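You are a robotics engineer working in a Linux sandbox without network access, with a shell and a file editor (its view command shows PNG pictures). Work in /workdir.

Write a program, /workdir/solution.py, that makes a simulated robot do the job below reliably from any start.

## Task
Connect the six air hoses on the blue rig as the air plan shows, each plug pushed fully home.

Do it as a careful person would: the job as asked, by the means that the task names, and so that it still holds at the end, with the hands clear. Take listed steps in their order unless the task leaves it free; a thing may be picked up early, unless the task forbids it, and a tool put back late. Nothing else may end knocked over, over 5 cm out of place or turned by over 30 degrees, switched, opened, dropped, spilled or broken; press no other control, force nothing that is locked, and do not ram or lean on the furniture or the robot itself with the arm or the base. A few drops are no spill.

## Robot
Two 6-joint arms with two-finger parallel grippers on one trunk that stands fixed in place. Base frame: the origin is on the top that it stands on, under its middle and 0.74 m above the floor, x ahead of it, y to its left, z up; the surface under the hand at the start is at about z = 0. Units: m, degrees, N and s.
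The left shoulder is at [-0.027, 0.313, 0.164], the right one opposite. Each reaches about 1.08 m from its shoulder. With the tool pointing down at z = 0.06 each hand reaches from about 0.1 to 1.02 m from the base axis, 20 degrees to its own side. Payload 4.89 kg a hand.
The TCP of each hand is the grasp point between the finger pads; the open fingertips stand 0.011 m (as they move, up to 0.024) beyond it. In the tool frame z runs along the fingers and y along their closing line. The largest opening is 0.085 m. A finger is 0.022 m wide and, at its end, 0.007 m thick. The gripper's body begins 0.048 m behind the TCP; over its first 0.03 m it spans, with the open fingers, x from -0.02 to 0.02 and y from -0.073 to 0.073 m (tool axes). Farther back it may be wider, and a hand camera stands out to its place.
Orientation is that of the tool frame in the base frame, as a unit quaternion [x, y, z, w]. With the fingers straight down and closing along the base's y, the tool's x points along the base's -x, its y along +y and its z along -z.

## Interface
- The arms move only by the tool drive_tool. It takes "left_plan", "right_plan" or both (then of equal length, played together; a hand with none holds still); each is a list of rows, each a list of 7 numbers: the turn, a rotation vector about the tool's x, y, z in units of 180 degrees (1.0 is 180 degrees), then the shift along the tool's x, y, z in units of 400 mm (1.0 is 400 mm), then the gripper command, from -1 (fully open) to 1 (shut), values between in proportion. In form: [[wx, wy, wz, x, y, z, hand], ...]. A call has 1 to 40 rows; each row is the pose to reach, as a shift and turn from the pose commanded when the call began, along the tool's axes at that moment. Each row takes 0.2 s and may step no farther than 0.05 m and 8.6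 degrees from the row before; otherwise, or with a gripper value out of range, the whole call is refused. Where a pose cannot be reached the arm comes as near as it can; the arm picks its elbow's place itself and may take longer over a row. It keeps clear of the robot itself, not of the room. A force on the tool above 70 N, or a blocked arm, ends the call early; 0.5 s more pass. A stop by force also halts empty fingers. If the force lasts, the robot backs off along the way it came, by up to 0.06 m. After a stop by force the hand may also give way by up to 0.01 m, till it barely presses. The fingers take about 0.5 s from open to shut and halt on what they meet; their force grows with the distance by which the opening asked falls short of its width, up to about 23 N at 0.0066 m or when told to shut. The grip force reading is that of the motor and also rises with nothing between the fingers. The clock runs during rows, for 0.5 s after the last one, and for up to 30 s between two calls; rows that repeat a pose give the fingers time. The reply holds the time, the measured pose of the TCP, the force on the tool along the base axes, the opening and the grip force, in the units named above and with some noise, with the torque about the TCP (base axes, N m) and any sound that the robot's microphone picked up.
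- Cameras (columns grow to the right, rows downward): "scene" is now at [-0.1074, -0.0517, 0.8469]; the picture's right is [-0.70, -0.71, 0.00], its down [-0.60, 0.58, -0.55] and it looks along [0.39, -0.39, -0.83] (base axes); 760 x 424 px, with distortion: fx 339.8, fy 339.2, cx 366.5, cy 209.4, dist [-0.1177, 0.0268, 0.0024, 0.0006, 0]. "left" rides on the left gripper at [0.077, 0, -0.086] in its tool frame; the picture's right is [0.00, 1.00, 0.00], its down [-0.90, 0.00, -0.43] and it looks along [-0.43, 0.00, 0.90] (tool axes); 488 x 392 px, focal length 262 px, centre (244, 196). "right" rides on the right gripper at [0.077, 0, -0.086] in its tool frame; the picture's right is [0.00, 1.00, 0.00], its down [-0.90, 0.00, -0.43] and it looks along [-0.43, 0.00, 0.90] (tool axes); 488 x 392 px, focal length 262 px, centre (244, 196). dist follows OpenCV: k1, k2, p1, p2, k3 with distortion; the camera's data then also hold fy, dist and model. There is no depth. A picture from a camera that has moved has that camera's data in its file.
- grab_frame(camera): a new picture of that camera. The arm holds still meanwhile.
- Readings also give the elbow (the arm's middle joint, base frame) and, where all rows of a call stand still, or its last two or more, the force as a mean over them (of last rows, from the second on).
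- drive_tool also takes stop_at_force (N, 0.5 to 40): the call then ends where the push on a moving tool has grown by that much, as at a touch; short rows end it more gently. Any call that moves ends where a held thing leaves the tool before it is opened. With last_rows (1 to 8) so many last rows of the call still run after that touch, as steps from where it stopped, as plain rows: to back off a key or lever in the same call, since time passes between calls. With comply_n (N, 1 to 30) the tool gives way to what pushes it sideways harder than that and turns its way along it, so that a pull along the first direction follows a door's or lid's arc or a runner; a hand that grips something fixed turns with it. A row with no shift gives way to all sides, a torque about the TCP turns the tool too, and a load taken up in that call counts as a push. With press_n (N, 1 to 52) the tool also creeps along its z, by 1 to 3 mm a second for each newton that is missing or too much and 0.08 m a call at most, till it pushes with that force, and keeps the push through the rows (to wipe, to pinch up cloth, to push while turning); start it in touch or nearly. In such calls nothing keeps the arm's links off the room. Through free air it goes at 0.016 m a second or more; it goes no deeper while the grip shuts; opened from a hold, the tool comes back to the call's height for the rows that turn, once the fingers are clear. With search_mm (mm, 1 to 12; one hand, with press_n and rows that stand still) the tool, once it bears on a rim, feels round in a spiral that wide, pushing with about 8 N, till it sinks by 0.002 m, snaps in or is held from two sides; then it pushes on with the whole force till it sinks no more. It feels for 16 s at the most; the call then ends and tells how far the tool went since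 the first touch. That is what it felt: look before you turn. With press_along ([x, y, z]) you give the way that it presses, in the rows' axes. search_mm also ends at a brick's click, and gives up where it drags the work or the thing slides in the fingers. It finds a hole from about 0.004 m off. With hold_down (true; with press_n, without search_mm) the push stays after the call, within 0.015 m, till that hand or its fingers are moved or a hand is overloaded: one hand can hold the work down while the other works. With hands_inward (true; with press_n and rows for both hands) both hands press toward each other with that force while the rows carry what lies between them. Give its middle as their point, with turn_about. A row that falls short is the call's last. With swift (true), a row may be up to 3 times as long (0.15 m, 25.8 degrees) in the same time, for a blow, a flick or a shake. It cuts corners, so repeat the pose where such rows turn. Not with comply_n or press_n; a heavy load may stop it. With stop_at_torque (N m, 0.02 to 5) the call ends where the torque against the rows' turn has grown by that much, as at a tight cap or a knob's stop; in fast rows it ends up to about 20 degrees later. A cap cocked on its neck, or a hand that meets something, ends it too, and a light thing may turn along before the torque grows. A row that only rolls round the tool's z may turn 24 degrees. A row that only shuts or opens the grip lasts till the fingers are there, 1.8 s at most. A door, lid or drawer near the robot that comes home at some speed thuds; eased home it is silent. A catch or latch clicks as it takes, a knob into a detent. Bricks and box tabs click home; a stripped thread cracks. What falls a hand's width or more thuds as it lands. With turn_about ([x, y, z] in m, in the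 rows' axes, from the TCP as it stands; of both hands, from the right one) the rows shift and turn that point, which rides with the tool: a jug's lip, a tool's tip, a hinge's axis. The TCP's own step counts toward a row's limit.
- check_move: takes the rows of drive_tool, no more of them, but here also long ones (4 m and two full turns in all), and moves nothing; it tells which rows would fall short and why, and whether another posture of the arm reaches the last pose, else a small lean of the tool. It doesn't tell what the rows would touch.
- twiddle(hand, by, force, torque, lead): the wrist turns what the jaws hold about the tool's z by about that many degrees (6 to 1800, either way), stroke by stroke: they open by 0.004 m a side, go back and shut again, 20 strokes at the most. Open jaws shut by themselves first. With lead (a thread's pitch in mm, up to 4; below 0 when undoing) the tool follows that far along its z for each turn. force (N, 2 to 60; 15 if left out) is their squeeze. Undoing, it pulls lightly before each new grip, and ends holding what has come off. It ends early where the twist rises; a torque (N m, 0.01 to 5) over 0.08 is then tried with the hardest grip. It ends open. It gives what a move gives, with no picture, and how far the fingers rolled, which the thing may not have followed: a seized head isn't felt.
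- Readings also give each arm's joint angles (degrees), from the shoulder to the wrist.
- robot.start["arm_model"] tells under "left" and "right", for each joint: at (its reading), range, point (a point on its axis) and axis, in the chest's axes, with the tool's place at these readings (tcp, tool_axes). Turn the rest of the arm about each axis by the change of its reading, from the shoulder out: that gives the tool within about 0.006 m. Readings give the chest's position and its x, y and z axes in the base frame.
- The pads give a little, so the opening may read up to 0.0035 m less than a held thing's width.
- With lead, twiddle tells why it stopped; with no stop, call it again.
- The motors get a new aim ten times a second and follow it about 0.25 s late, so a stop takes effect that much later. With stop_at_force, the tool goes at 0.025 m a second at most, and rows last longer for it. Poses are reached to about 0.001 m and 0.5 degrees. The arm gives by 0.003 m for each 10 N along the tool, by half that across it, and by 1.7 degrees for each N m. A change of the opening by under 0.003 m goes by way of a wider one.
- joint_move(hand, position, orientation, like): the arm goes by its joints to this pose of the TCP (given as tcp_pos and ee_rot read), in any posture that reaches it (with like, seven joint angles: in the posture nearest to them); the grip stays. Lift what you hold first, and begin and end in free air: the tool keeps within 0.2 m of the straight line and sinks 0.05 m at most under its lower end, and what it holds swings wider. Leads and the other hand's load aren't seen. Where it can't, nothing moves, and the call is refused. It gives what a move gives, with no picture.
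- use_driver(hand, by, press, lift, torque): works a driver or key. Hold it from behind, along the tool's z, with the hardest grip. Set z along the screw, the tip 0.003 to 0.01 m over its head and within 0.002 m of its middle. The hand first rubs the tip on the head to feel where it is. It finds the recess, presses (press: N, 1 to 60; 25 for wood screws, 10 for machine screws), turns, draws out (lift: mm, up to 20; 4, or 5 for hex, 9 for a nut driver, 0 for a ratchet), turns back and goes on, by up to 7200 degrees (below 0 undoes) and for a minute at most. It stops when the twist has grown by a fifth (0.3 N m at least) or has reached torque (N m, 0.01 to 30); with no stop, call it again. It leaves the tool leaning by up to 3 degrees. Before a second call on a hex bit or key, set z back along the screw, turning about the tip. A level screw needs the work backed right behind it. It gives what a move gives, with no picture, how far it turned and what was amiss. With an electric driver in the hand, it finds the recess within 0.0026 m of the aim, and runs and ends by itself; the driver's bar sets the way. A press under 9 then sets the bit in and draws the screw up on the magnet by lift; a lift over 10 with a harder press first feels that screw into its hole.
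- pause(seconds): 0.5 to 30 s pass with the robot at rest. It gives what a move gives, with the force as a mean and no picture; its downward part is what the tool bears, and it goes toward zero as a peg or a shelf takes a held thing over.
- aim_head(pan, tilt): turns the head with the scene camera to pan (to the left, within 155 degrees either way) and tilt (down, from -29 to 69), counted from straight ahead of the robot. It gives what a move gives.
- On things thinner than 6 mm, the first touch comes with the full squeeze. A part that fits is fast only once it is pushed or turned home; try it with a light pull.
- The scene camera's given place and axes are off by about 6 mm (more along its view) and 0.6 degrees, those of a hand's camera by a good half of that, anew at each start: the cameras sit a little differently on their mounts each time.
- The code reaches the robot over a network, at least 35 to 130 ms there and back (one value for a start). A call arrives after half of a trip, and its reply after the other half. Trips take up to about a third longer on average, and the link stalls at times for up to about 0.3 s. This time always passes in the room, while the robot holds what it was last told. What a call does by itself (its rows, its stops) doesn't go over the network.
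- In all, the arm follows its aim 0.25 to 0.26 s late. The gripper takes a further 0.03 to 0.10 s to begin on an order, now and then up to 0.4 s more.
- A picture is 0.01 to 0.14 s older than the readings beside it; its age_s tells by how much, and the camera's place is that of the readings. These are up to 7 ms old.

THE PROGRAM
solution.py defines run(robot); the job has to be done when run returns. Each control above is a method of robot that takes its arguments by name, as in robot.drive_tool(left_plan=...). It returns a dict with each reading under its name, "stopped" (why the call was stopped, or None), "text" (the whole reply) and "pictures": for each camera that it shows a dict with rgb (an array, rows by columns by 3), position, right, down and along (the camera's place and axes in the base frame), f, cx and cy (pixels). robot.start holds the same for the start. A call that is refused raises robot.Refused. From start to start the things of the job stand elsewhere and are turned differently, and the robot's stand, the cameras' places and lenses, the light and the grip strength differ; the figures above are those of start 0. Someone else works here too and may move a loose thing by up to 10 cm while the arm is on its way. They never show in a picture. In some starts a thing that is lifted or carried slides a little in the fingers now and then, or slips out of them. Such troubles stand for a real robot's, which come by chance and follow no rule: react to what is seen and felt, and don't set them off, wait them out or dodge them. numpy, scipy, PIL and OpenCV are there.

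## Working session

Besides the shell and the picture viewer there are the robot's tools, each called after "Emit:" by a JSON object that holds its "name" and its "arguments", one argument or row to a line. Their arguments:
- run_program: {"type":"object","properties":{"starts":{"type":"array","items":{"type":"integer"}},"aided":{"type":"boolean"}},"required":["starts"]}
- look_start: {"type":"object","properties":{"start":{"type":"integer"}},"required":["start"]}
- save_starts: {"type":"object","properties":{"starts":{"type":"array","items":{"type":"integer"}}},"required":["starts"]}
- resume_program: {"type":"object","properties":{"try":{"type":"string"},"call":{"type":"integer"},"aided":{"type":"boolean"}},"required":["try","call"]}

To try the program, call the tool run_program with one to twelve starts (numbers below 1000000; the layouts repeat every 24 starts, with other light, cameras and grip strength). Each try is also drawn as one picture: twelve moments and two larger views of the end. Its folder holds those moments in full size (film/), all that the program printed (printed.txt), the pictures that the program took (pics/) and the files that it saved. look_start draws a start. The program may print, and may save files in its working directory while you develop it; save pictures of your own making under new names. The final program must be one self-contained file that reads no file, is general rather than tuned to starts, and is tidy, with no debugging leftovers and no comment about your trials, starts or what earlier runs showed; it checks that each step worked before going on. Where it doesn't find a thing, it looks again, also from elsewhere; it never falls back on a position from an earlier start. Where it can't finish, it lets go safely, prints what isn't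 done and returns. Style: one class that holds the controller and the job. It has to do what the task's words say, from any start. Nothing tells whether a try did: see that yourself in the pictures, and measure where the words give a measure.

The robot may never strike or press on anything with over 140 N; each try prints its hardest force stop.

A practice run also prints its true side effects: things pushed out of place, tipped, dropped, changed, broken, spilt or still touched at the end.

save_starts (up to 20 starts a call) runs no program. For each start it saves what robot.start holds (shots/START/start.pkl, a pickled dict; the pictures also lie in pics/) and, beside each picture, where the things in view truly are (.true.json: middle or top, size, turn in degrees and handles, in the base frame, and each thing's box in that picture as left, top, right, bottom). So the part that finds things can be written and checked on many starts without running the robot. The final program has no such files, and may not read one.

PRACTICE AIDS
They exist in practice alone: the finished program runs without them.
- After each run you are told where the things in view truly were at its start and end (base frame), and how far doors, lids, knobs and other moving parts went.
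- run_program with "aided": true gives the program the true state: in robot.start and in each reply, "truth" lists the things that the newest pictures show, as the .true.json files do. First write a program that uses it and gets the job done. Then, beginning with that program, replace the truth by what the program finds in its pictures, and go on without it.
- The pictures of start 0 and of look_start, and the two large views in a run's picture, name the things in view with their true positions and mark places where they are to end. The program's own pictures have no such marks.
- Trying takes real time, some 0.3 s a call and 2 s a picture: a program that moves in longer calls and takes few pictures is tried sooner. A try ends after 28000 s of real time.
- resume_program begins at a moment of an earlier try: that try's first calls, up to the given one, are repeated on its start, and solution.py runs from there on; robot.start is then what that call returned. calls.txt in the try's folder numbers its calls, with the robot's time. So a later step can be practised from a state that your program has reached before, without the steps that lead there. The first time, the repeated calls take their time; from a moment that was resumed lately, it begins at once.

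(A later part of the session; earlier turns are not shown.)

View /workdir/tmp/m0.png

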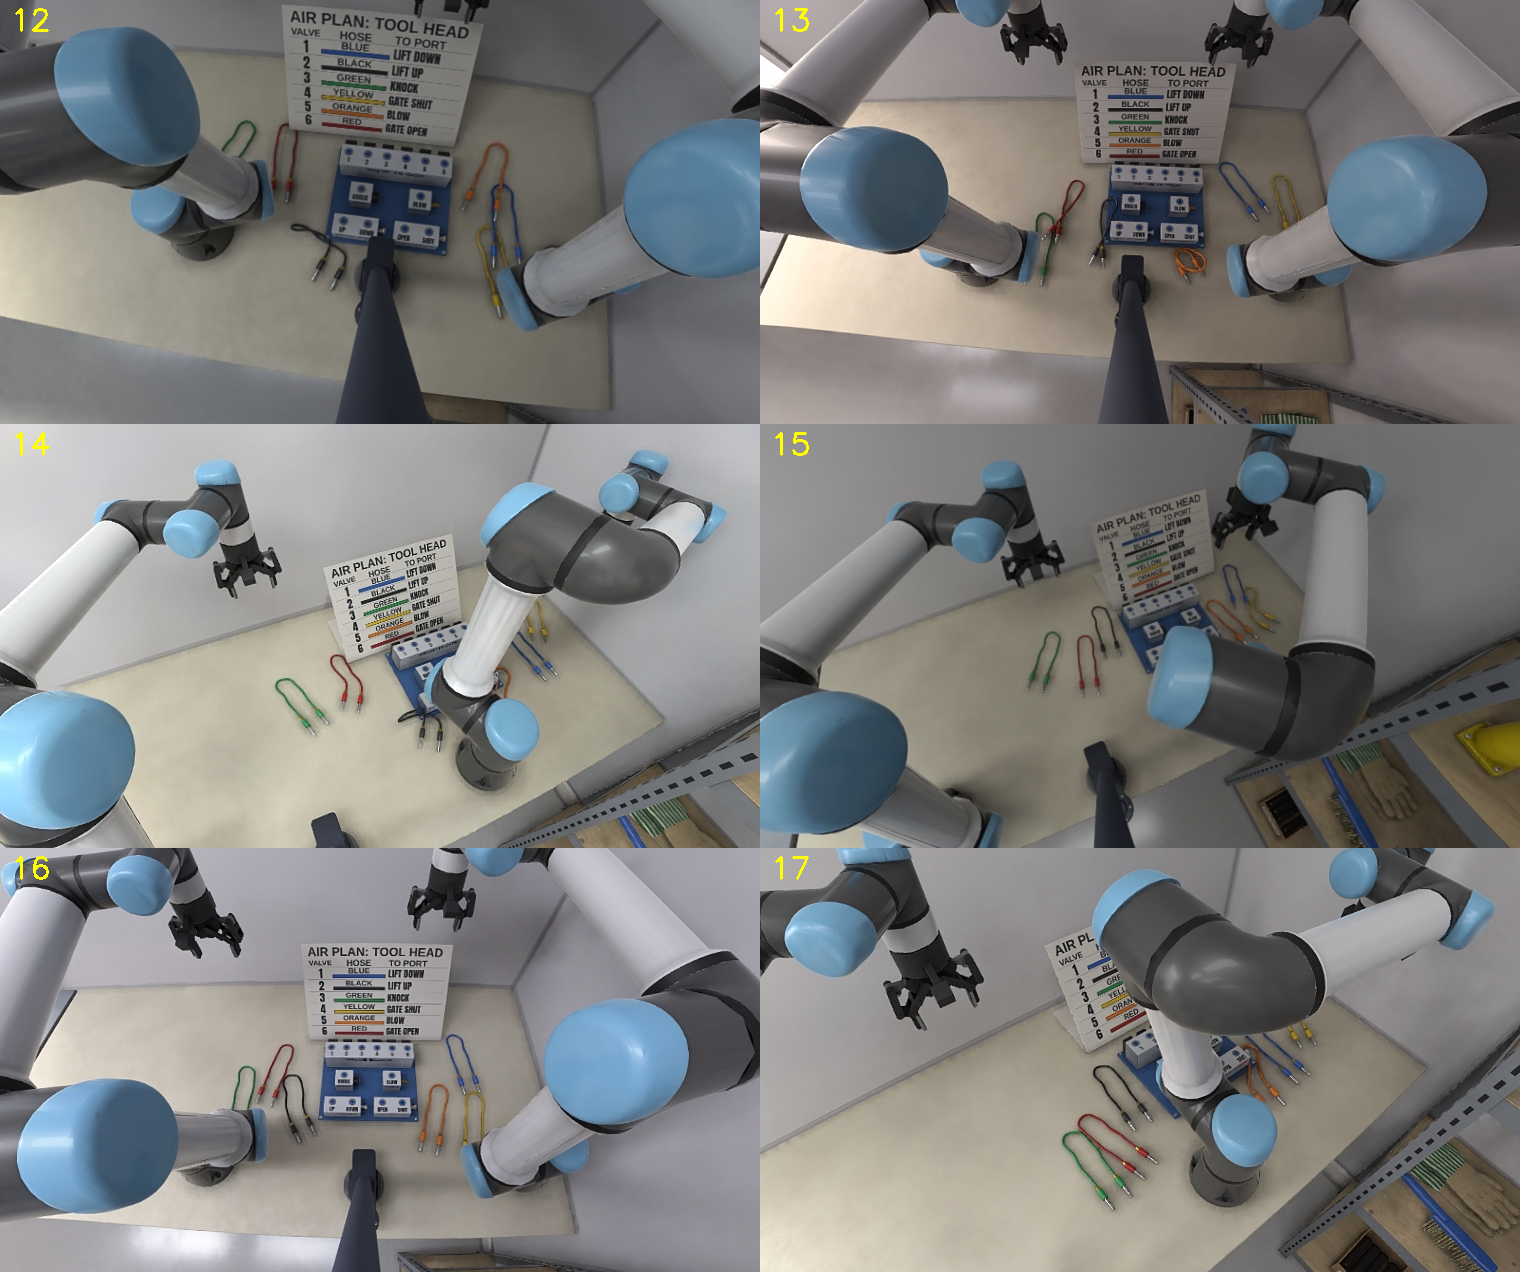

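View /workdir/tmp/m1.png

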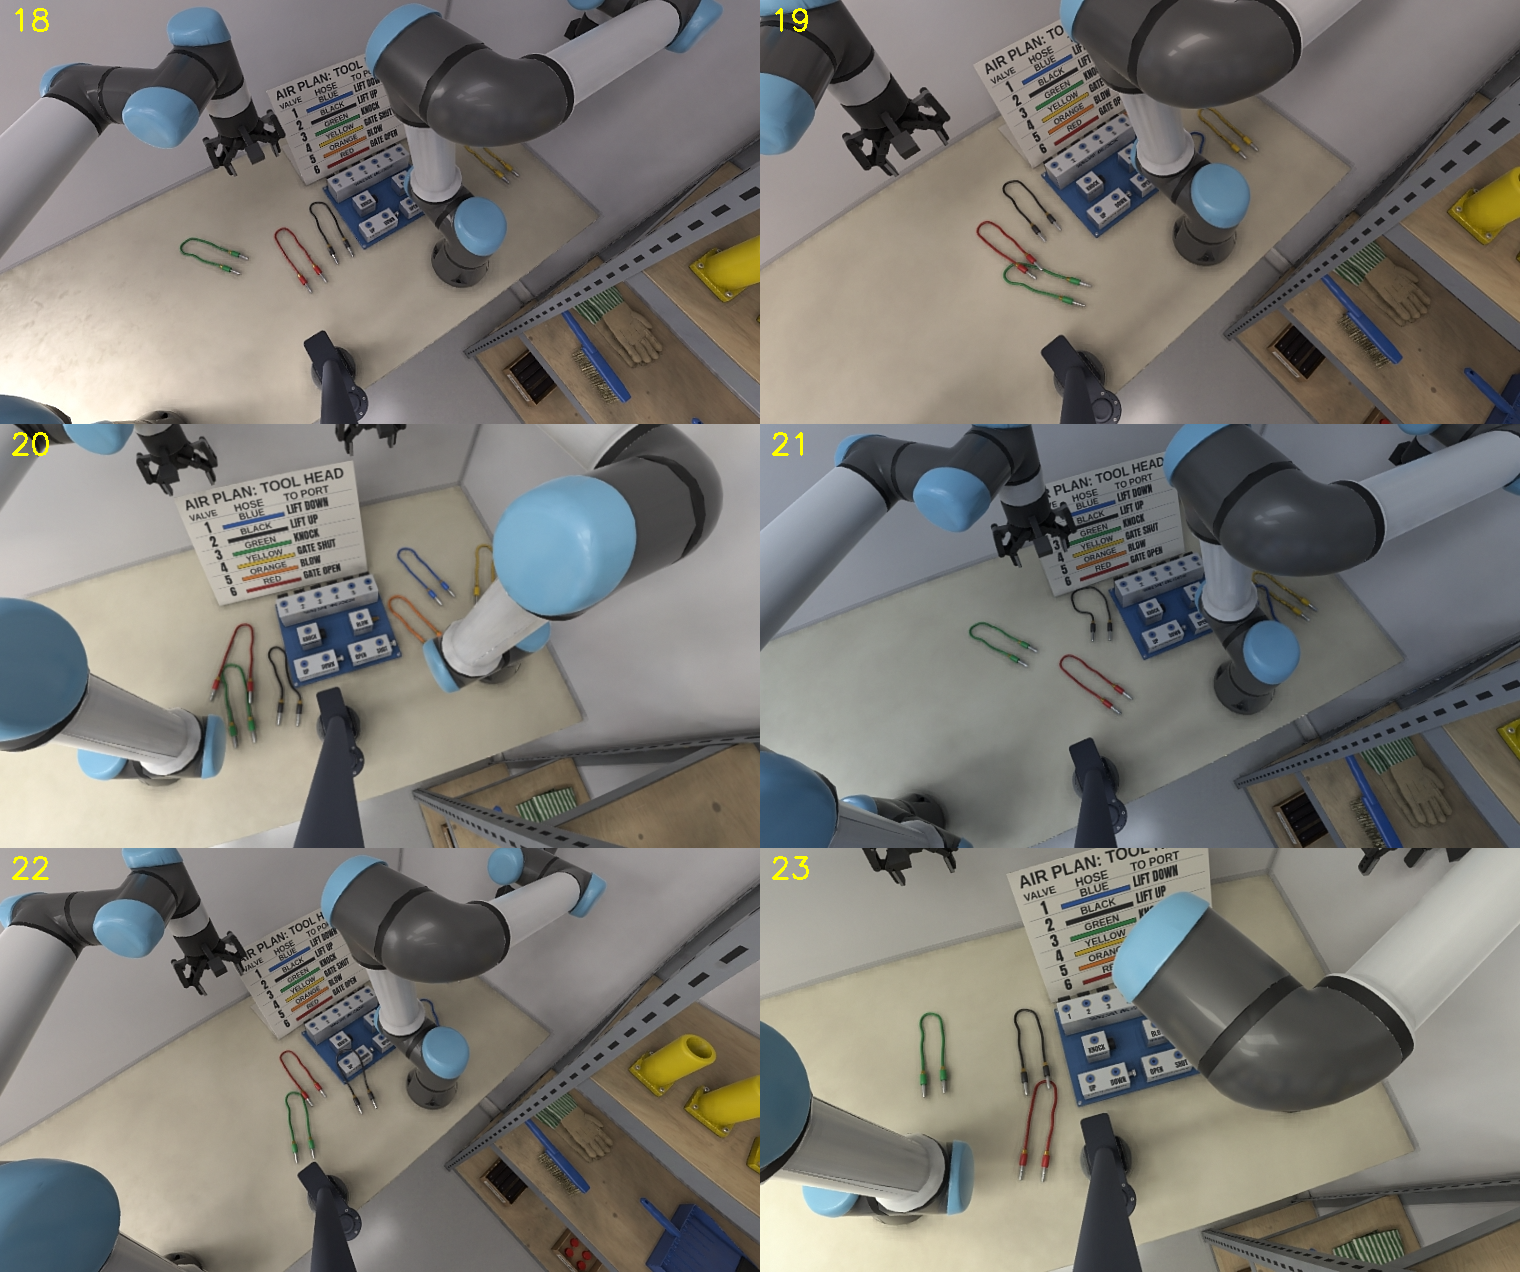

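```bash
cd /workdir; python3 -c "
import json
for s in range(24):
    T={}
    for c in ['scene','left','right']:
        for t in json.load(open(f'shots/{s}/pics/000_{c}.true.json'))['things']:
            T[(t['name'],tuple(t['centre']))]=t
    out=[]
    for k in sorted(T):
        t=T[k]
        if 'plug' in k[0]: out.append('%s(%.2f,%.2f,%d|%d,%d)'%(k[0][:3],t['centre'][0],t['centre'][1],t['centre'][2]*1000,t['yaw'],t['tilt']))
        if 'plan' in k[0]: out.append('PLAN'+str(t['centre'])+str(t['yaw']))
    print(s,' '.join(out))
"
```

```text
0 bla(0.30,-0.37,7|-92,90) bla(0.31,-0.33,7|-92,90) blu(0.30,-0.84,8|-88,92) blu(0.31,-0.88,7|-88,90) gre(0.18,-0.17,7|-89,90) gre(0.18,-0.21,7|-89,90) ora(0.30,-0.79,7|-117,86) ora(0.31,-0.76,7|-110,90) yel(0.17,-0.83,7|-56,90) yel(0.20,-0.87,7|-54,90)
1 bla(0.12,-0.30,7|-110,90) bla(0.14,-0.26,7|-111,90) blu(0.17,-0.58,7|-94,90) blu(0.18,-0.53,7|-97,90) gre(0.33,0.03,7|-79,90) gre(0.34,-0.01,7|-79,90) ora(0.26,-0.61,7|74,88) ora(0.26,-0.65,9|107,97) yel(0.12,-0.73,7|-99,90) yel(0.13,-0.69,7|-99,90)
2 bla(0.18,-0.34,7|-76,90) bla(0.20,-0.38,7|-76,91) blu(0.15,-0.79,7|-110,90) blu(0.17,-0.74,7|-110,90) gre(0.26,-0.14,7|-86,90) gre(0.26,-0.19,7|-86,90) ora(0.33,-0.75,7|-84,90) ora(0.34,-0.80,8|-85,92) yel(0.22,-0.94,7|-105,90) yel(0.23,-0.89,7|-105,90)
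3 bla(0.37,-0.12,7|-90,90) bla(0.37,-0.17,7|-90,90) blu(0.20,-0.68,7|-101,90) blu(0.20,-0.63,7|-101,90) gre(0.17,-0.00,7|-73,91) gre(0.18,-0.05,7|-73,90) ora(0.24,-0.54,7|-85,90) ora(0.25,-0.58,7|-85,90) yel(0.28,-0.73,7|-79,90) yel(0.29,-0.78,7|-79,90)
4 bla(0.09,0.21,7|-70,90) bla(0.11,0.17,7|-70,90) blu(0.06,-0.16,7|-81,90) blu(0.07,-0.21,7|-80,90) gre(0.22,0.38,7|-62,90) gre(0.24,0.34,7|-62,90) ora(0.22,-0.23,8|-97,92) ora(0.22,-0.19,7|-96,90) yel(0.28,-0.40,7|-111,90) yel(0.29,-0.36,7|-111,90)
5 bla(0.37,-0.18,7|-103,90) bla(0.38,-0.14,7|-103,90) blu(0.36,-0.62,7|-82,90) blu(0.37,-0.67,7|-83,90) gre(0.25,0.02,7|-111,90) gre(0.27,0.07,7|-111,90) ora(0.23,-0.58,7|-77,90) red(0.22,-0.07,7|-85,90) red(0.23,-0.11,7|-85,90) yel(0.25,-0.72,7|-101,90)
6 bla(0.14,-0.23,7|-59,90) bla(0.16,-0.27,7|-59,90) blu(0.19,-0.64,7|-76,90) blu(0.20,-0.68,7|-77,91) gre(0.39,0.01,7|-124,90) gre(0.40,0.04,7|-119,90) ora(0.32,-0.59,7|-118,90) ora(0.34,-0.55,7|-118,90) yel(0.37,-0.75,7|-59,90) yel(0.39,-0.79,7|-59,90)
7 bla(0.32,-0.34,7|-81,90) bla(0.32,-0.39,7|-82,90) blu(0.15,-0.81,7|-84,90) blu(0.15,-0.85,7|-84,90) gre(0.20,-0.16,7|-123,89) gre(0.21,-0.14,7|-115,90) ora(0.15,-0.68,7|-99,90) ora(0.15,-0.63,7|-99,90) yel(0.21,-0.95,7|-104,90) yel(0.22,-0.91,7|-104,90)
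8 bla(0.10,0.08,7|-105,90) bla(0.11,0.13,7|-104,90) blu(0.32,-0.28,7|-83,90) blu(0.32,-0.32,7|-81,90) ora(0.09,-0.08,7|-89,90) ora(0.09,-0.13,7|-89,90) red(0.27,0.29,7|-86,90) red(0.27,0.24,7|-86,90) yel(0.30,-0.44,7|-94,90) yel(0.30,-0.40,7|-94,90)
9 bla(0.24,0.16,8|-72,92) bla(0.25,0.12,7|-72,90) blu(0.03,-0.26,7|-80,90) gre(0.05,0.18,7|-117,90) gre(0.07,0.23,7|-116,90) ora(0.18,-0.27,7|-83,90) ora(0.18,-0.31,7|-83,90) red(0.17,0.27,7|-91,90) yel(0.19,-0.46,7|-59,90) yel(0.21,-0.50,7|-59,90)
10 bla(0.16,0.18,7|-105,90) bla(0.17,0.22,7|-105,90) blu(0.11,-0.27,7|-97,90) blu(0.12,-0.22,7|-97,90) gre(0.32,0.40,7|-117,90) gre(0.34,0.44,7|-117,90) ora(0.09,-0.12,7|-111,90) ora(0.11,-0.07,7|-112,90) red(0.15,0.27,7|-91,90) yel(0.21,-0.41,7|-89,90)
11 bla(0.15,-0.24,7|-68,90) bla(0.17,-0.27,7|-64,85) blu(0.16,-0.56,7|-113,90) blu(0.17,-0.52,7|-113,90) gre(0.36,0.09,7|-78,90) gre(0.37,0.04,7|-78,90) ora(0.31,-0.54,7|-85,90) ora(0.31,-0.59,7|-86,90) yel(0.18,-0.72,7|-102,90) yel(0.19,-0.68,7|-102,90)
12 PLAN[0.448, 0.059, 0.133]-89.0 bla(-0.01,0.09,7|-108,90) bla(0.01,0.13,7|-109,90) blu(0.09,-0.26,7|-88,86) blu(0.10,-0.32,7|-83,90) ora(0.20,-0.26,13|-98,91) ora(0.22,-0.19,7|-110,90) red(0.18,0.28,7|-83,86) red(0.18,0.24,7|-86,90) yel(-0.02,-0.27,7|-72,90)
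13 bla(0.09,0.08,9|98,95) bla(0.09,0.10,7|67,86) blu(0.24,-0.34,7|-59,90) blu(0.26,-0.38,7|-59,90) gre(0.03,0.24,7|-93,90) ora(0.05,-0.14,7|-59,90) ora(0.07,-0.18,7|-59,90) red(0.14,0.21,9|86,96) red(0.15,0.23,13|58,94) yel(0.19,-0.45,7|-83,90)
14 bla(0.15,-0.34,7|-125,84) bla(0.18,-0.30,7|-126,90) blu(0.22,-0.73,7|-89,90) blu(0.22,-0.78,7|-89,90) gre(0.32,-0.03,7|-72,90) gre(0.34,-0.07,7|-72,90) red(0.34,-0.18,7|-121,90) red(0.36,-0.14,7|-121,90) yel(0.33,-0.85,7|-123,90) yel(0.35,-0.81,7|-123,90)
15 bla(0.34,-0.17,7|-98,90) bla(0.35,-0.13,7|-98,90) blu(0.34,-0.66,7|-111,90) blu(0.35,-0.62,7|-111,90) gre(0.32,0.07,7|-124,90) gre(0.35,0.11,7|-124,90) ora(0.21,-0.56,7|-78,90) ora(0.22,-0.60,7|-78,90) yel(0.21,-0.66,7|-61,90) yel(0.24,-0.70,7|-60,90)
16 PLAN[0.536, -0.028, 0.133]-90.0 bla(0.14,0.19,7|-61,90) bla(0.16,0.15,7|-61,90) blu(0.29,-0.29,7|-81,90) blu(0.29,-0.33,7|-81,90) ora(0.11,-0.20,7|-105,90) ora(0.12,-0.15,7|-105,90) red(0.24,0.26,7|-102,90) red(0.25,0.31,7|-102,90)
17 bla(0.28,-0.37,7|-94,90) bla(0.28,-0.33,7|-94,90) blu(0.14,-0.79,7|-94,90) blu(0.15,-0.74,7|-93,90) gre(0.16,-0.18,7|-89,90) gre(0.16,-0.23,7|-89,90) ora(0.12,-0.67,7|-100,90) ora(0.13,-0.62,7|-100,90) yel(0.20,-0.90,7|-115,90) yel(0.22,-0.85,7|-115,90)
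18 bla(0.25,-0.19,7|-96,90) bla(0.26,-0.14,7|-96,90) blu(0.12,-0.53,7|-69,90) blu(0.13,-0.57,7|-69,90) gre(0.36,0.12,7|-52,90) gre(0.39,0.08,7|-52,90) ora(0.33,-0.60,7|-112,90) ora(0.35,-0.55,7|-112,90) yel(0.20,-0.72,7|-86,90) yel(0.20,-0.76,7|-86,90)
19 bla(0.33,-0.17,7|-90,90) bla(0.33,-0.12,7|-90,90) blu(0.16,-0.55,7|-104,90) blu(0.17,-0.50,7|-104,90) gre(0.14,-0.08,7|-59,90) gre(0.16,-0.12,7|-58,90) ora(0.30,-0.55,7|-69,90) ora(0.32,-0.59,8|-68,92) yel(0.17,-0.72,7|-95,90) yel(0.17,-0.68,7|-95,90)
20 bla(0.06,0.08,7|-109,90) bla(0.08,0.13,7|-110,90) blu(0.26,-0.34,7|-72,90) blu(0.27,-0.39,7|-72,90) gre(0.05,0.20,7|-90,90) gre(0.05,0.25,7|-89,90) ora(0.14,-0.32,7|-68,90) red(0.15,0.19,7|-100,90) red(0.18,0.27,7|-119,87) yel(0.23,-0.46,7|-117,90)
21 bla(0.34,-0.17,7|-112,90) bla(0.36,-0.13,7|-112,90) blu(0.13,-0.57,7|-82,90) blu(0.14,-0.62,7|-82,90) gre(0.35,0.08,7|-53,90) gre(0.38,0.04,7|-53,90) ora(0.27,-0.54,7|-73,90) ora(0.29,-0.58,7|-75,90) yel(0.17,-0.69,7|-69,90) yel(0.19,-0.73,7|-69,90)
22 bla(0.14,-0.26,7|-107,90) bla(0.15,-0.21,7|-106,90) blu(0.15,-0.56,7|-121,90) blu(0.17,-0.52,7|-121,90) gre(0.13,-0.04,7|-114,90) gre(0.15,0.01,7|-114,90) ora(0.36,-0.60,7|-103,90) ora(0.37,-0.55,7|-102,90) yel(0.32,-0.82,7|-120,90) yel(0.34,-0.78,7|-120,90)
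23 PLAN[0.496, -0.17, 0.133]-85.0 bla(0.21,0.08,9|-93,92) bla(0.21,0.13,7|-93,90) blu(0.28,-0.46,13|-93,90) blu(0.29,-0.38,7|-106,90) gre(0.26,0.30,7|-93,90) gre(0.27,0.35,7|-93,90) red(0.02,0.12,7|-111,90) red(0.04,0.17,7|-110,90) yel(0.19,-0.53,7|-55,90) yel(0.22,-0.57,7|-57,90)
```

```bash
cd /workdir; mkdir -p dev; cat > dev/base.py <<'EOF'
import time, pickle
import numpy as np
from scipy.spatial.transform import Rotation as Rot

def unit(v):
    v=np.asarray(v,float); return v/np.linalg.norm(v)
def frame(z,x):
    z=unit(z); x=np.asarray(x,float); x=unit(x-z*(x@z)); return np.column_stack([x,np.cross(z,x),z])

class Base:
    def __init__(s,robot):
        s.robot=robot; s.st=robot.start; s.grip={'left':-1,'right':-1}
    def pose(s,h):
        return np.array(s.st[h+'_tcp_pos']), Rot.from_quat(s.st[h+'_ee_rot']).as_matrix()
    def move(s,h,p=None,R=None,gap=None,step=0.04,ang=8,hold=0,**kw):
        p0,R0=s.pose(h)
        p=p0 if p is None else np.asarray(p,float); R=R0 if R is None else R
        if gap is not None: s.grip[h]=float(np.clip(1-2*gap/0.085,-1,1))
        d=R0.T@(p-p0); w=Rot.from_matrix(R0.T@R).as_rotvec()
        n=max(1,int(np.ceil(max(np.linalg.norm(d)/step,np.degrees(np.linalg.norm(w))/ang))))
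        rows=[list(w*k/n/np.pi)+list(d*k/n/0.4)+[s.grip[h]] for k in range(1,n+1)]
        rows+= [rows[-1]]*hold
        t=time.time()
        s.st=s.robot.drive_tool(**{h+'_plan':[[float(x) for x in r] for r in rows]},**kw)
        pp,RR=s.pose(h)
        print('move',h,len(rows),'t',s.st['time'],'err',np.round((pp-p)*1000,1),round(np.degrees(Rot.from_matrix(RR.T@R).magnitude()),2),'F',s.st[h+'_contact_force'],'gap',s.st[h+'_finger_gap'],s.st[h+'_gripper_force'],s.st['stopped'],'real %.1f'%(time.time()-t), list(s.st.get('pictures',{})))
        return s.st
    def look(s,c):
        t=time.time()
        r=s.robot.grab_frame(camera=c)
        print('look',c,'real %.1f'%(time.time()-t))
        return r
EOF
cat dev/base.py > solution.py; cat >> solution.py <<'EOF'
def run(robot):
    b=Base(robot)
    D=frame([0,0,-1],[-1,0,0])
    r=b.move('right',[0.36,-0.05,0.25],D); print(r['text']); print(r.keys())
    r=b.look('right'); print(r['text']); print(r.keys(), r.get('truth'))
    T=frame([-0.43,0,-0.9],[-1,0,0])
    b.move('right',[0.28,-0.03,0.22],T); b.look('right')
    b.move('right',[0.28,-0.03,0.13],T); b.look('right')
    b.move('right',[0.28,-0.03,0.13],D); b.look('right')
    b.move('right',[0.20,-0.03,0.13],D); b.look('right')
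    b.move('right',[0.12,-0.17,0.10],D); b.look('right')
    b.move('right',[0.12,-0.17,0.04],D); b.look('right')
    b.look('scene')
    print(robot.check_move(right_plan=[[0,0,0,0,0,-0.5,-1],[0,0,0,-3,0,-0.5,-1]]))
EOF
```

```text
(no output)
```

Emit:
{"name": "run_program", "arguments": {
  "starts": [16],
  "aided": true
}}

```text
start 16: the program ran to its end; ended at 12 s after 16 calls; force stops 0; side effects: none; picture: runs/004_start16/film.png
truly, at the start (base frame, m): blue air hose middle [0.396, -0.291, 0.004]; blue hose plug middle [0.286, -0.286, 0.007], turned -81.0 degrees; blue hose plug middle [0.293, -0.331, 0.007], turned -81.0 degrees; black air hose middle [0.246, 0.207, 0.004]; black hose plug middle [0.136, 0.189, 0.007], turned -61.0 degrees; black hose plug middle [0.159, 0.149, 0.007], turned -61.0 degrees; green air hose middle [0.27, 0.361, 0.004]; yellow air hose middle [0.194, -0.311, 0.004]; orange air hose middle [0.218, -0.205, 0.004]; orange hose plug middle [0.121, -0.155, 0.007], turned -105.0 degrees; orange hose plug middle [0.109, -0.2, 0.007], turned -105.0 degrees; red air hose middle [0.348, 0.263, 0.004]; red hose plug middle [0.248, 0.308, 0.007], turned -102.0 degrees; red hose plug middle [0.239, 0.263, 0.007], turned -102.0 degrees; air plan middle [0.536, -0.028, 0.133], turned -90.0 degrees
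truly, at the end (base frame, m): blue air hose middle [0.396, -0.291, 0.004]; blue hose plug middle [0.286, -0.286, 0.007], turned -81.0 degrees; blue hose plug middle [0.293, -0.331, 0.007], turned -81.0 degrees; black air hose middle [0.246, 0.207, 0.004]; black hose plug middle [0.136, 0.189, 0.007], turned -61.0 degrees; black hose plug middle [0.159, 0.149, 0.007], turned -61.0 degrees; green air hose middle [0.27, 0.361, 0.004]; yellow air hose middle [0.194, -0.311, 0.004]; yellow hose plug middle [0.093, -0.269, 0.007], turned -100.0 degrees; yellow hose plug middle [0.085, -0.314, 0.007], turned -100.0 degrees; orange air hose middle [0.218, -0.205, 0.004]; orange hose plug middle [0.121, -0.155, 0.007], turned -105.0 degrees; orange hose plug middle [0.109, -0.2, 0.007], turned -105.0 degrees; red air hose middle [0.348, 0.263, 0.004]; red hose plug middle [0.248, 0.308, 0.007], turned -102.0 degrees; red hose plug middle [0.239, 0.263, 0.007], turned -102.0 degrees
0.322, -0.327, 0.007], [0.461, -0.298, 0.003], [0.456, -0.264, 0.003]], 'top_z': 0.007}, {'name': 'blue hose plug', 'centre': [0.286, -0.286, 0.007], 'size': [0.014, 0.014, 0.062], 'yaw': -81.0, 'tilt': 90, 'foot_top_z': [0.0, 0.014]}, {'name': 'blue hose plug', 'centre': [0.293, -0.331, 0.007], 'size': [0.014, 0.014, 0.062], 'yaw': -81.0, 'tilt': 90, 'foot_top_z': [0.0, 0.014]}, {'name': 'black air hose', 'centre': [0.246, 0.207, 0.004], 'corners': [[0.161, 0.204, 0.007], [0.184, 0.164, 0.007], [0.31, 0.205, 0.003], [0.301, 0.243, 0.003]], 'top_z': 0.007}, {'name': 'black hose plug', 'centre': [0.136, 0.189, 0.007], 'size': [0.014, 0.014, 0.062], 'yaw': -61.0, 'tilt': 90, 'foot_top_z': [0.0, 0.014]}, {'name': 'black hose plug', 'centre': [0.159, 0.149, 0.007], 'size': [0.014, 0.014, 0.062], 'yaw':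 -61.0, 'tilt': 90, 'foot_top_z': [0.0, 0.014]}, {'name': 'green air hose', 'centre': [0.27, 0.361, 0.004], 'corners': [[0.191, 0.383, 0.007], [0.192, 0.337, 0.007], [0.331, 0.347, 0.003], [0.337, 0.38, 0.003]], 'top_z': 0.007}, {'name': 'yellow air hose', 'centre': [0.194, -0.311, 0.004], 'corners': [[0.113, -0.32, 0.007], [0.253, -0.339, 0.003], [0.261, -0.305, 0.003], [0.121, -0.274, 0.007]], 'top_z': 0.007}, {'name': 'yellow hose plug', 'centre': [0.093, -0.269, 0.007], 'size': [0.014, 0.014, 0.062], 'yaw': -100.0, 'tilt': 90, 'foot_top_z': [0.0, 0.014]}, {'name': 'yellow hose plug', 'centre': [0.085, -0.314, 0.007], 'size': [0.014, 0.014, 0.062], 'yaw': -100.0, 'tilt': 90, 'foot_top_z': [0.0, 0.014]}, {'name': 'orange air hose', 'centre': [0.218, -0.205, 0.004], 'corners': [[0.137, -0.207, 0.007], [0.275, -0.237, 0.003], [0.285, -0.204, 0.003], [0.149, -0.163, 0.007]], 'top_z': 0.007}, {'name': 'orange hose plug', 'centre': [0.121, -0.155, 0.007], 'size': [0.014, 0.014, 0.062], 'yaw': -105.0, 'tilt': 90, 'foot_top_z': [0.0, 0.014]}, {'name': 'orange hose plug', 'centre': [0.109, -0.2, 0.007], 'size': [0.014, 0.014, 0.062], 'yaw': -105.0, 'tilt': 90, 'foot_top_z': [0.0, 0.014]}, {'name': 'red air hose', 'centre': [0.348, 0.263, 0.004], 'corners': [[0.267, 0.257, 0.007], [0.408, 0.232, 0.003], [0.415, 0.268, 0.003], [0.276, 0.302, 0.007]], 'top_z': 0.007}, {'name': 'red hose plug', 'centre': [0.248, 0.308, 0.007], 'size': [0.014, 0.014, 0.062], 'yaw': -102.0, 'tilt': 90, 'foot_top_z': [0.0, 0.014]}, {'name': 'red hose plug', 'centre': [0.239, 0.263, 0.007], 'size': [0.014, 0.014, 0.062], 'yaw': -102.0, 'tilt': 90, 'foot_top_z': [0.0, 0.014]}], 'pictures': {}}
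```

```bash
cd /workdir; ls -R runs/004_start16 | head -80; cut -c1-600 runs/004_start16/printed.txt; cat runs/004_start16/calls.txt | cut -c1-200
```

```text
runs/004_start16:
calls.txt
film
film.png
pics
printed.txt
solution.py

runs/004_start16/film:
00_0s.png
01_0s.png
02_5s.png
03_5s.png
04_5s.png
05_10s.png
06_10s.png
07_11s.png
08_11s.png
09_11s.png
10_12s.png
11_12s.png

runs/004_start16/pics:
000_left.json
000_left.png
000_right.json
000_right.png
000_scene.json
000_scene.png
002_right.json
002_right.png
004_right.json
004_right.png
006_right.json
006_right.png
009_right.json
009_right.png
011_right.json
011_right.png
013_right.json
013_right.png
016_right.json
016_right.png
017_scene.json
017_scene.png
move right 7 t 2.0 err [-0.5  0.  -0.2] 0.26 F [0.8, -0.3, -0.4] gap 0.0854 0.1 None real 0.9 []
time: 2.0
left_tcp_pos: [0.445, 0.3417, 0.3669]
left_ee_rot: [0.0, 1.0, 0.0, 0.0]
left_contact_force: [-0.3, 0.3, 0.2]
left_wrist_torque: [0.01, 0.0, -0.01]
left_finger_gap: 0.0852
left_gripper_force: 0.0
left_joint angles: [-8.4, -16.5, 0.0, 101.1, 84.6, 90.0, -8.4]
left_elbow: [-0.0589, 0.3962, 0.5691]
right_tcp_pos: [0.3595, -0.05, 0.2498]
right_ee_rot: [0.0, 1.0, -0.002, 0.001]
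right_contact_force: [0.8, -0.3, -0.4]
right_wrist_torque: [0.01, 0.0, 0.0]
right_finger_gap: 0.0854
right_gripper_force: 0.1
right_joint angles: [34.8, -3.1, 0.0, 107.3, 104.2, 90.2, 34.8]
right_elbow: [0.0366, -0.4251, 0.5878]
right joints allow a turn about the tool's z of: [140.0, -210.0]
chest position: [0.0001, 0.0, 0.1641]
chest axes: [[1.0, 0.0, 0.0], [0.0, 1.0, 0.0], [0.0, 0.0, 1.0]]
head pan, tilt: [0.5, 61.1]
dict_keys(['stopped', 'text', 'time', 'left_tcp_pos', 'left_ee_rot', 'left_contact_force', 'left_wrist_torque', 'left_finger_gap', 'left_gripper_force', 'left_joint angles', 'left_elbow', 'right_tcp_pos', 'right_ee_rot', 'right_contact_force', 'right_wrist_torque', 'right_finger_gap', 'right_gripper_force', 'right_joint angles', 'right_elbow', "right joints allow a turn about the tool's z of", 'chest position', 'chest axes', 'head pan, tilt', 'truth', 'pictures'])
look right real 0.8
taken
dict_keys(['stopped', 'text', 'taken', 'truth', 'pictures']) [{'name': 'blue air hose', 'centre': [0.396, -0.291, 0.004], 'corners': [[0.315, -0.281, 0.007], [0.322, -0.327, 0.007], [0.461, -0.298, 0.003], [0.456, -0.264, 0.003]], 'top_z': 0.007}, {'name': 'blue hose plug', 'centre': [0.286, -0.286, 0.007], 'size': [0.014, 0.014, 0.062], 'yaw': -81.0, 'tilt': 90, 'foot_top_z': [0.0, 0.014]}, {'name': 'blue hose plug', 'centre': [0.293, -0.331, 0.007], 'size': [0.014, 0.014, 0.062], 'yaw': -81.0, 'tilt': 90, 'foot_top_z': [0.0, 0.014]}, {'name': 'black air hose', 'centre': [0.246, 0.207, 0.004]
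move right 4 t 3.5 err [ 0.4 -0.1  1.2] 0.42 F [0.3, 0.8, -0.1] gap 0.0854 0.1 None real 0.5 []
look right real 0.6
move right 3 t 4.9 err [-0.6 -0.5 -1.9] 0.6 F [0.1, -0.5, 0.3] gap 0.0854 0.1 None real 0.5 []
look right real 0.5
move right 4 t 6.4 err [0.1 0.2 1.3] 0.26 F [-0.4, 1.1, 1.0] gap 0.0854 0.0 None real 0.6 []
look right real 0.7
move right 3 t 7.8 err [-0.5  0.7  0.3] 0.16 F [-0.1, 0.3, -0.1] gap 0.0854 0.0 None real 0.5 []
look right real 0.5
move right 5 t 10.0 err [48.5 97.8 15.6] 0.11 F [0.4, 0.8, 1.1] gap 0.0854 0.0 stopped in row 4 (right hand): the arm was blocked (forearm on something outside); the commanded pose is now the measured one real 0.7 []
look right real 0.5
move right 4 t 11.2 err [39.5 76.4 58.3] 0.36 F [-0.5, 0.4, 0.5] gap 0.0854 0.1 stopped in row 3 (right hand): the arm was blocked; the commanded pose is now the measured one real 0.4 []
look right real 0.4
look scene real 0.7
{'stopped': None, 'text': 'right hand would fall short: row 2 (row 2: joint 3 at its end (1 is at the shoulder); short by 0.53 m and 0.0 degrees; no clear posture reaches the last pose from here)', 'right hand would fall short': 'row 2 (row 2: joint 3 at its end (1 is at the shoulder); short by 0.53 m and 0.0 degrees; no clear posture reaches the last pose from here)', 'truth': [{'name': 'blue air hose', 'centre': [0.396, -0.291, 0.004], 'corners': [[0.315, -0.281, 0.007], [0.322, -0.327, 0.007], [0.461, -0.298, 0.003], [0.456, -0.264, 0.003]], 'top_z': 0.007}, {'name': 'blue hose plug', 'cent
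1 2.0 s drive_tool
2 2.1 s grab_frame
3 3.5 s drive_tool
4 3.7 s grab_frame
5 4.9 s drive_tool
6 5.0 s grab_frame
7 6.4 s drive_tool
8 6.5 s grab_frame
9 7.8 s drive_tool
10 7.9 s grab_frame
11 10.0 s drive_tool
12 10.1 s grab_frame
13 11.2 s drive_tool
14 11.3 s grab_frame
15 11.4 s grab_frame
16 11.5 s check_move
```

View /workdir/runs/004_start16/film.png

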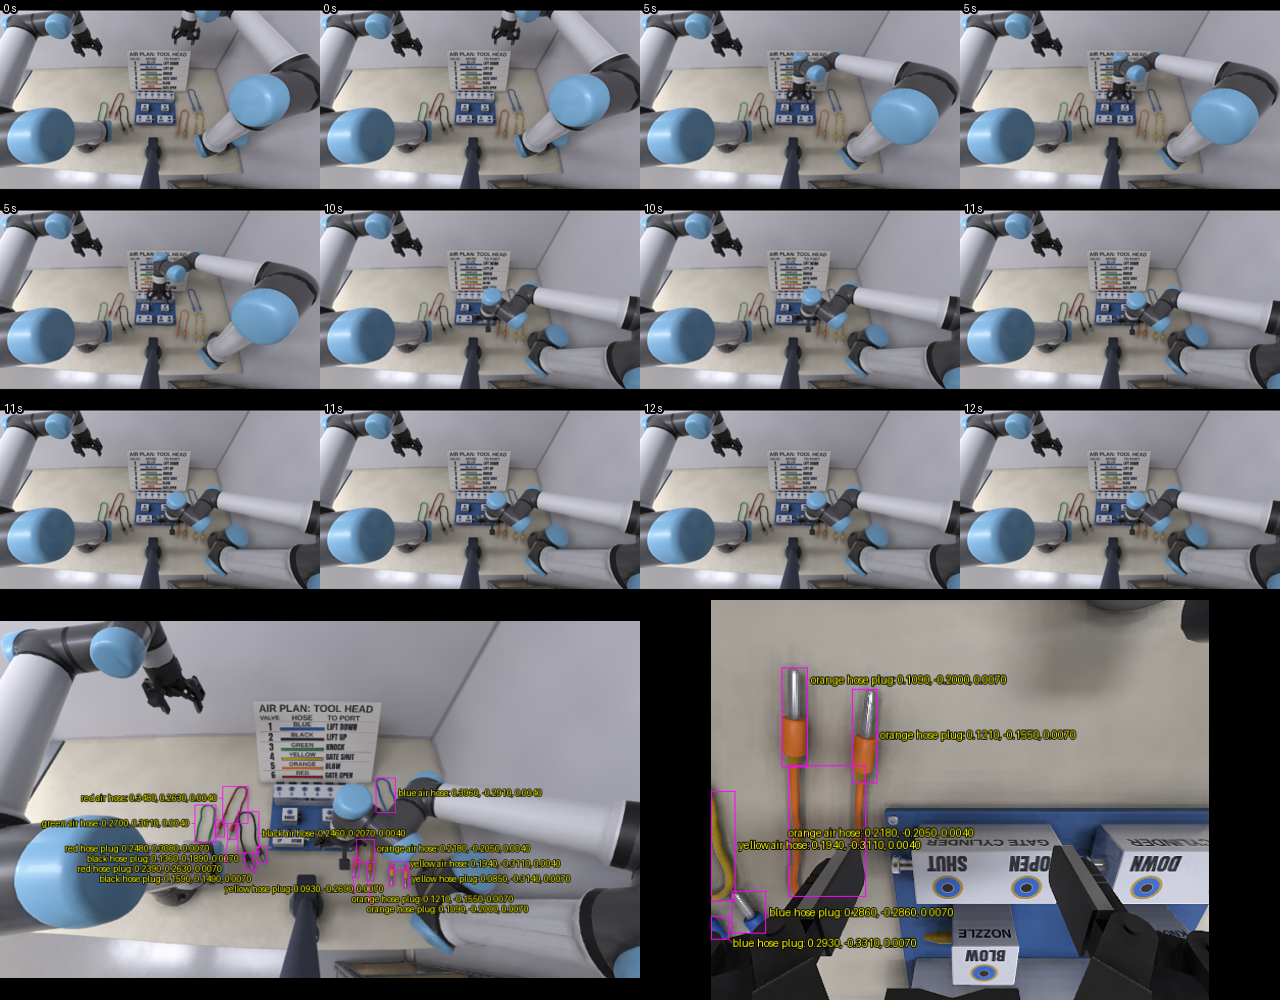

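```bash
cd /workdir; cat > dev/mont.py <<'EOF'
import sys, cv2, numpy as np, os
def mont(files,out,cols=3,scale=1.0):
    ims=[]
    for f in files:
        im=cv2.imread(f)
        im=cv2.resize(im,None,fx=scale,fy=scale,interpolation=cv2.INTER_CUBIC if scale>1 else cv2.INTER_AREA)
        cv2.putText(im,os.path.basename(f)[:-4],(5,15),0,0.5,(0,255,255),1)
        ims.append(im)
    h=max(i.shape[0] for i in ims); w=max(i.shape[1] for i in ims)
    rows=(len(ims)+cols-1)//cols
    M=np.zeros((rows*h,cols*w,3),np.uint8)
    for k,i in enumerate(ims):
        M[k//cols*h:k//cols*h+i.shape[0],k%cols*w:k%cols*w+i.shape[1]]=i
    cv2.imwrite(out,M)
if __name__=='__main__':
    mont(sys.argv[3:],'/workdir/tmp/m.png',int(sys.argv[1]),float(sys.argv[2]))
EOF
python3 dev/mont.py 2 1.6 runs/004_start16/pics/00[2469]_right.png
```

```text
(no output)
```

View /workdir/tmp/m.png

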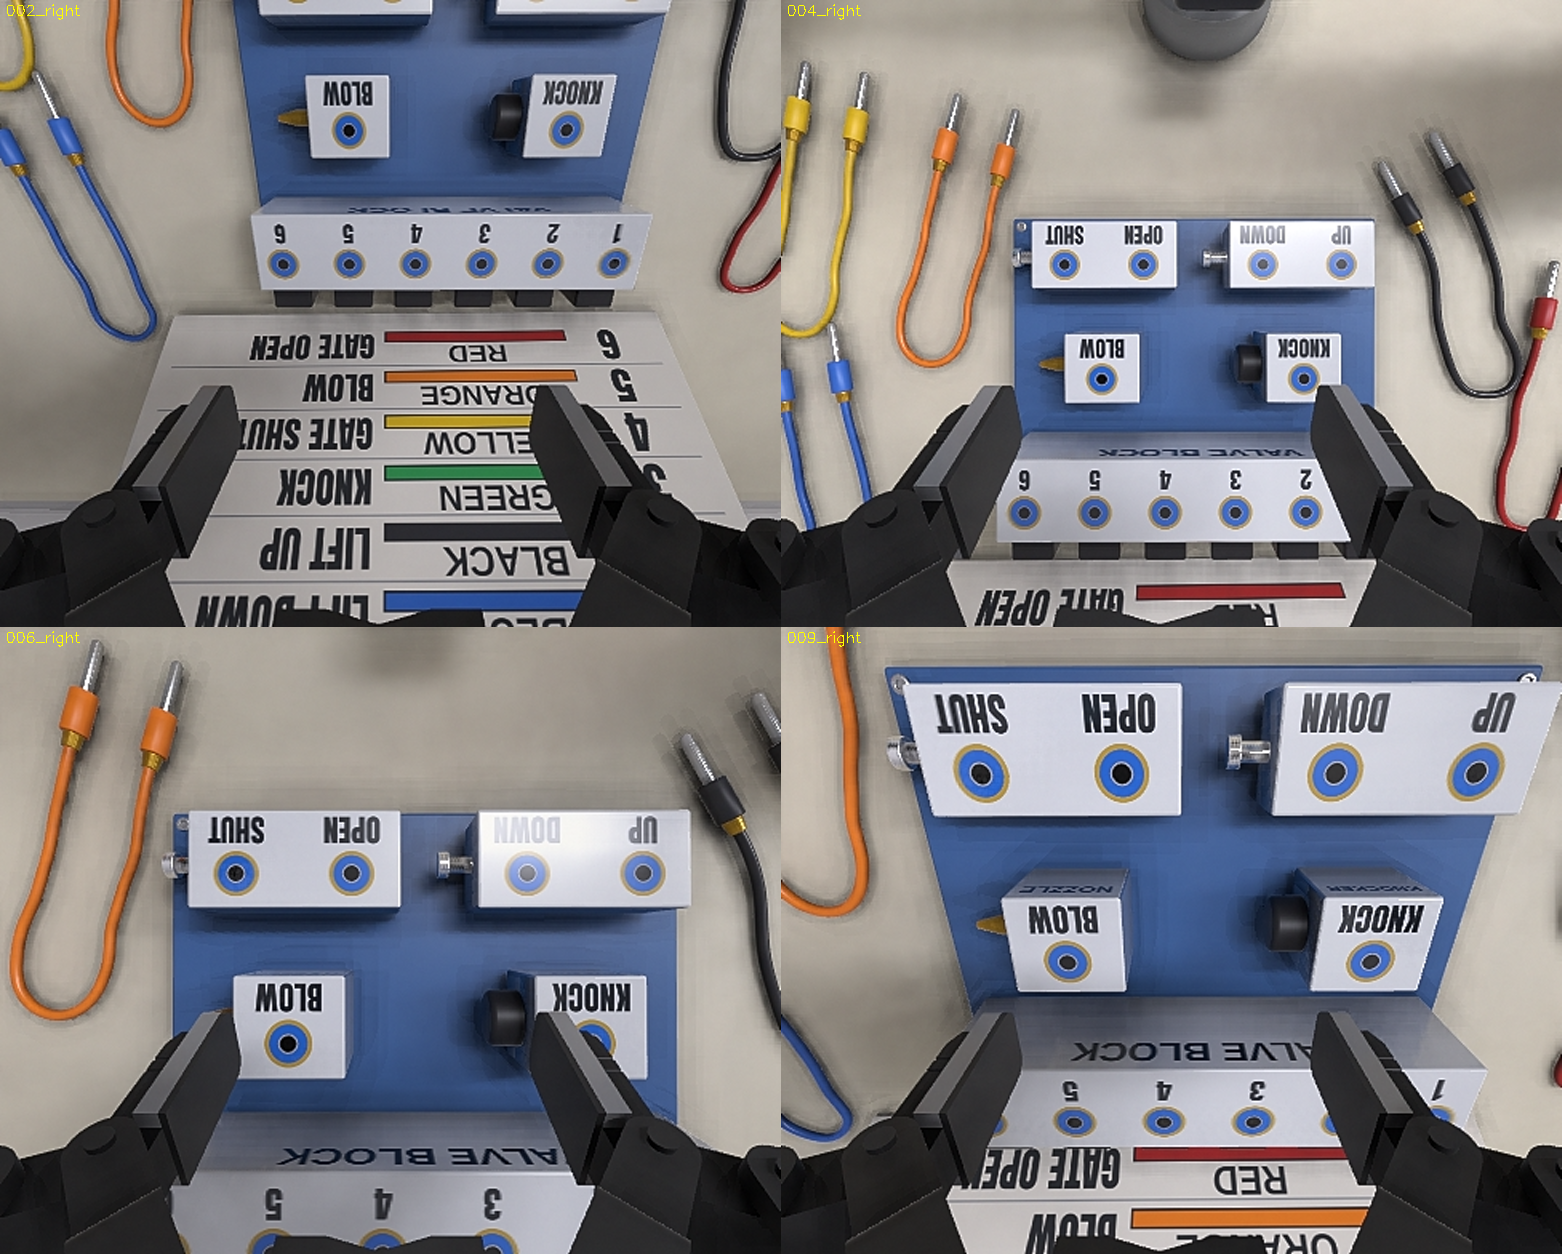

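```bash
cd /workdir; cat > dev/cam.py <<'EOF'
import json, cv2, numpy as np
class Cam:
    def __init__(s,d,rgb=None):
        s.p=np.array(d['position'],float); R=np.array([d['right'],d['down'],d['along']],float)
        u,_,vt=np.linalg.svd(R); s.R=u@vt
        s.K=np.array([[d['f'],0,d['cx']],[0,d.get('fy',d['f']),d['cy']],[0,0,1.]]); s.dist=np.array(d.get('dist',[0]*5),float)
        s.rgb=d.get('rgb',rgb)
    def proj(s,P):
        P=np.asarray(P,float); Q=(P.reshape(-1,3)-s.p)@s.R.T
        uv,_=cv2.projectPoints(Q,np.zeros(3),np.zeros(3),s.K,s.dist); return uv.reshape(P.shape[:-1]+(2,))
    def ray(s,uv):
        uv=np.asarray(uv,float); n=cv2.undistortPoints(uv.reshape(-1,1,2),s.K,s.dist).reshape(-1,2)
        d=np.c_[n,np.ones(len(n))]@s.R; d/=np.linalg.norm(d,axis=1,keepdims=True); return d.reshape(uv.shape[:-1]+(3,))
    def plane(s,uv,z):
        d=s.ray(uv); return s.p+d*((z-s.p[2])/d[...,2:3])
def load(f):
    return Cam(json.load(open(f[:-4]+'.json')),cv2.imread(f)[:,:,::-1].copy())
def tri(cams,uvs):
    A=np.zeros((3,3)); b=np.zeros(3)
    for c,u in zip(cams,uvs):
        d=c.ray(u); M=np.eye(3)-np.outer(d,d); A+=M; b+=M@c.p
    return np.linalg.solve(A,b)
def ortho(c,x0,x1,y0,y1,z=0,res=0.002):
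    X,Y=np.meshgrid(np.arange(x1,x0,-res),np.arange(y1,y0,-res),indexing='ij')
    P=np.stack([X,Y,np.full_like(X,z)],-1); uv=c.proj(P).astype(np.float32)
    Q=(P-c.p)@c.R.T
    bad=(Q[...,2]<=0)|(np.hypot(Q[...,0],Q[...,1])>1.7*Q[...,2]); uv[bad]=-10
    return cv2.remap(c.rgb,uv[...,0],uv[...,1],cv2.INTER_CUBIC)
EOF
cat > dev/t1.py <<'EOF'
import sys; sys.path.insert(0,'dev')
from cam import *
ims=[]
for s in range(24):
    c=load(f'shots/{s}/pics/000_scene.png')
    o=ortho(c,-0.5,0.9,-1.4,0.8,0,0.004)[:,:,::-1].copy()
    for x in np.arange(-0.4,0.9,0.2):
        r=int((0.9-x)/0.004); o[r,::4]=(0,255,255); cv2.putText(o,'%.1f'%x,(0,r),0,0.3,(0,255,255))
    for y in np.arange(-1.2,0.8,0.2):
        r=int((0.8-y)/0.004); o[::4,r]=(0,255,255); cv2.putText(o,'%.1f'%y,(r,345),0,0.3,(0,255,255))
    cv2.putText(o,str(s),(30,30),0,1,(0,0,255),2)
    ims.append(o)
for k in range(2):
    cv2.imwrite(f'tmp/m{k}.png',np.vstack([np.hstack(ims[k*12+i*3:k*12+i*3+3]) for i in range(4)]))
EOF
python3 dev/t1.py
```

```text
(no output)
```

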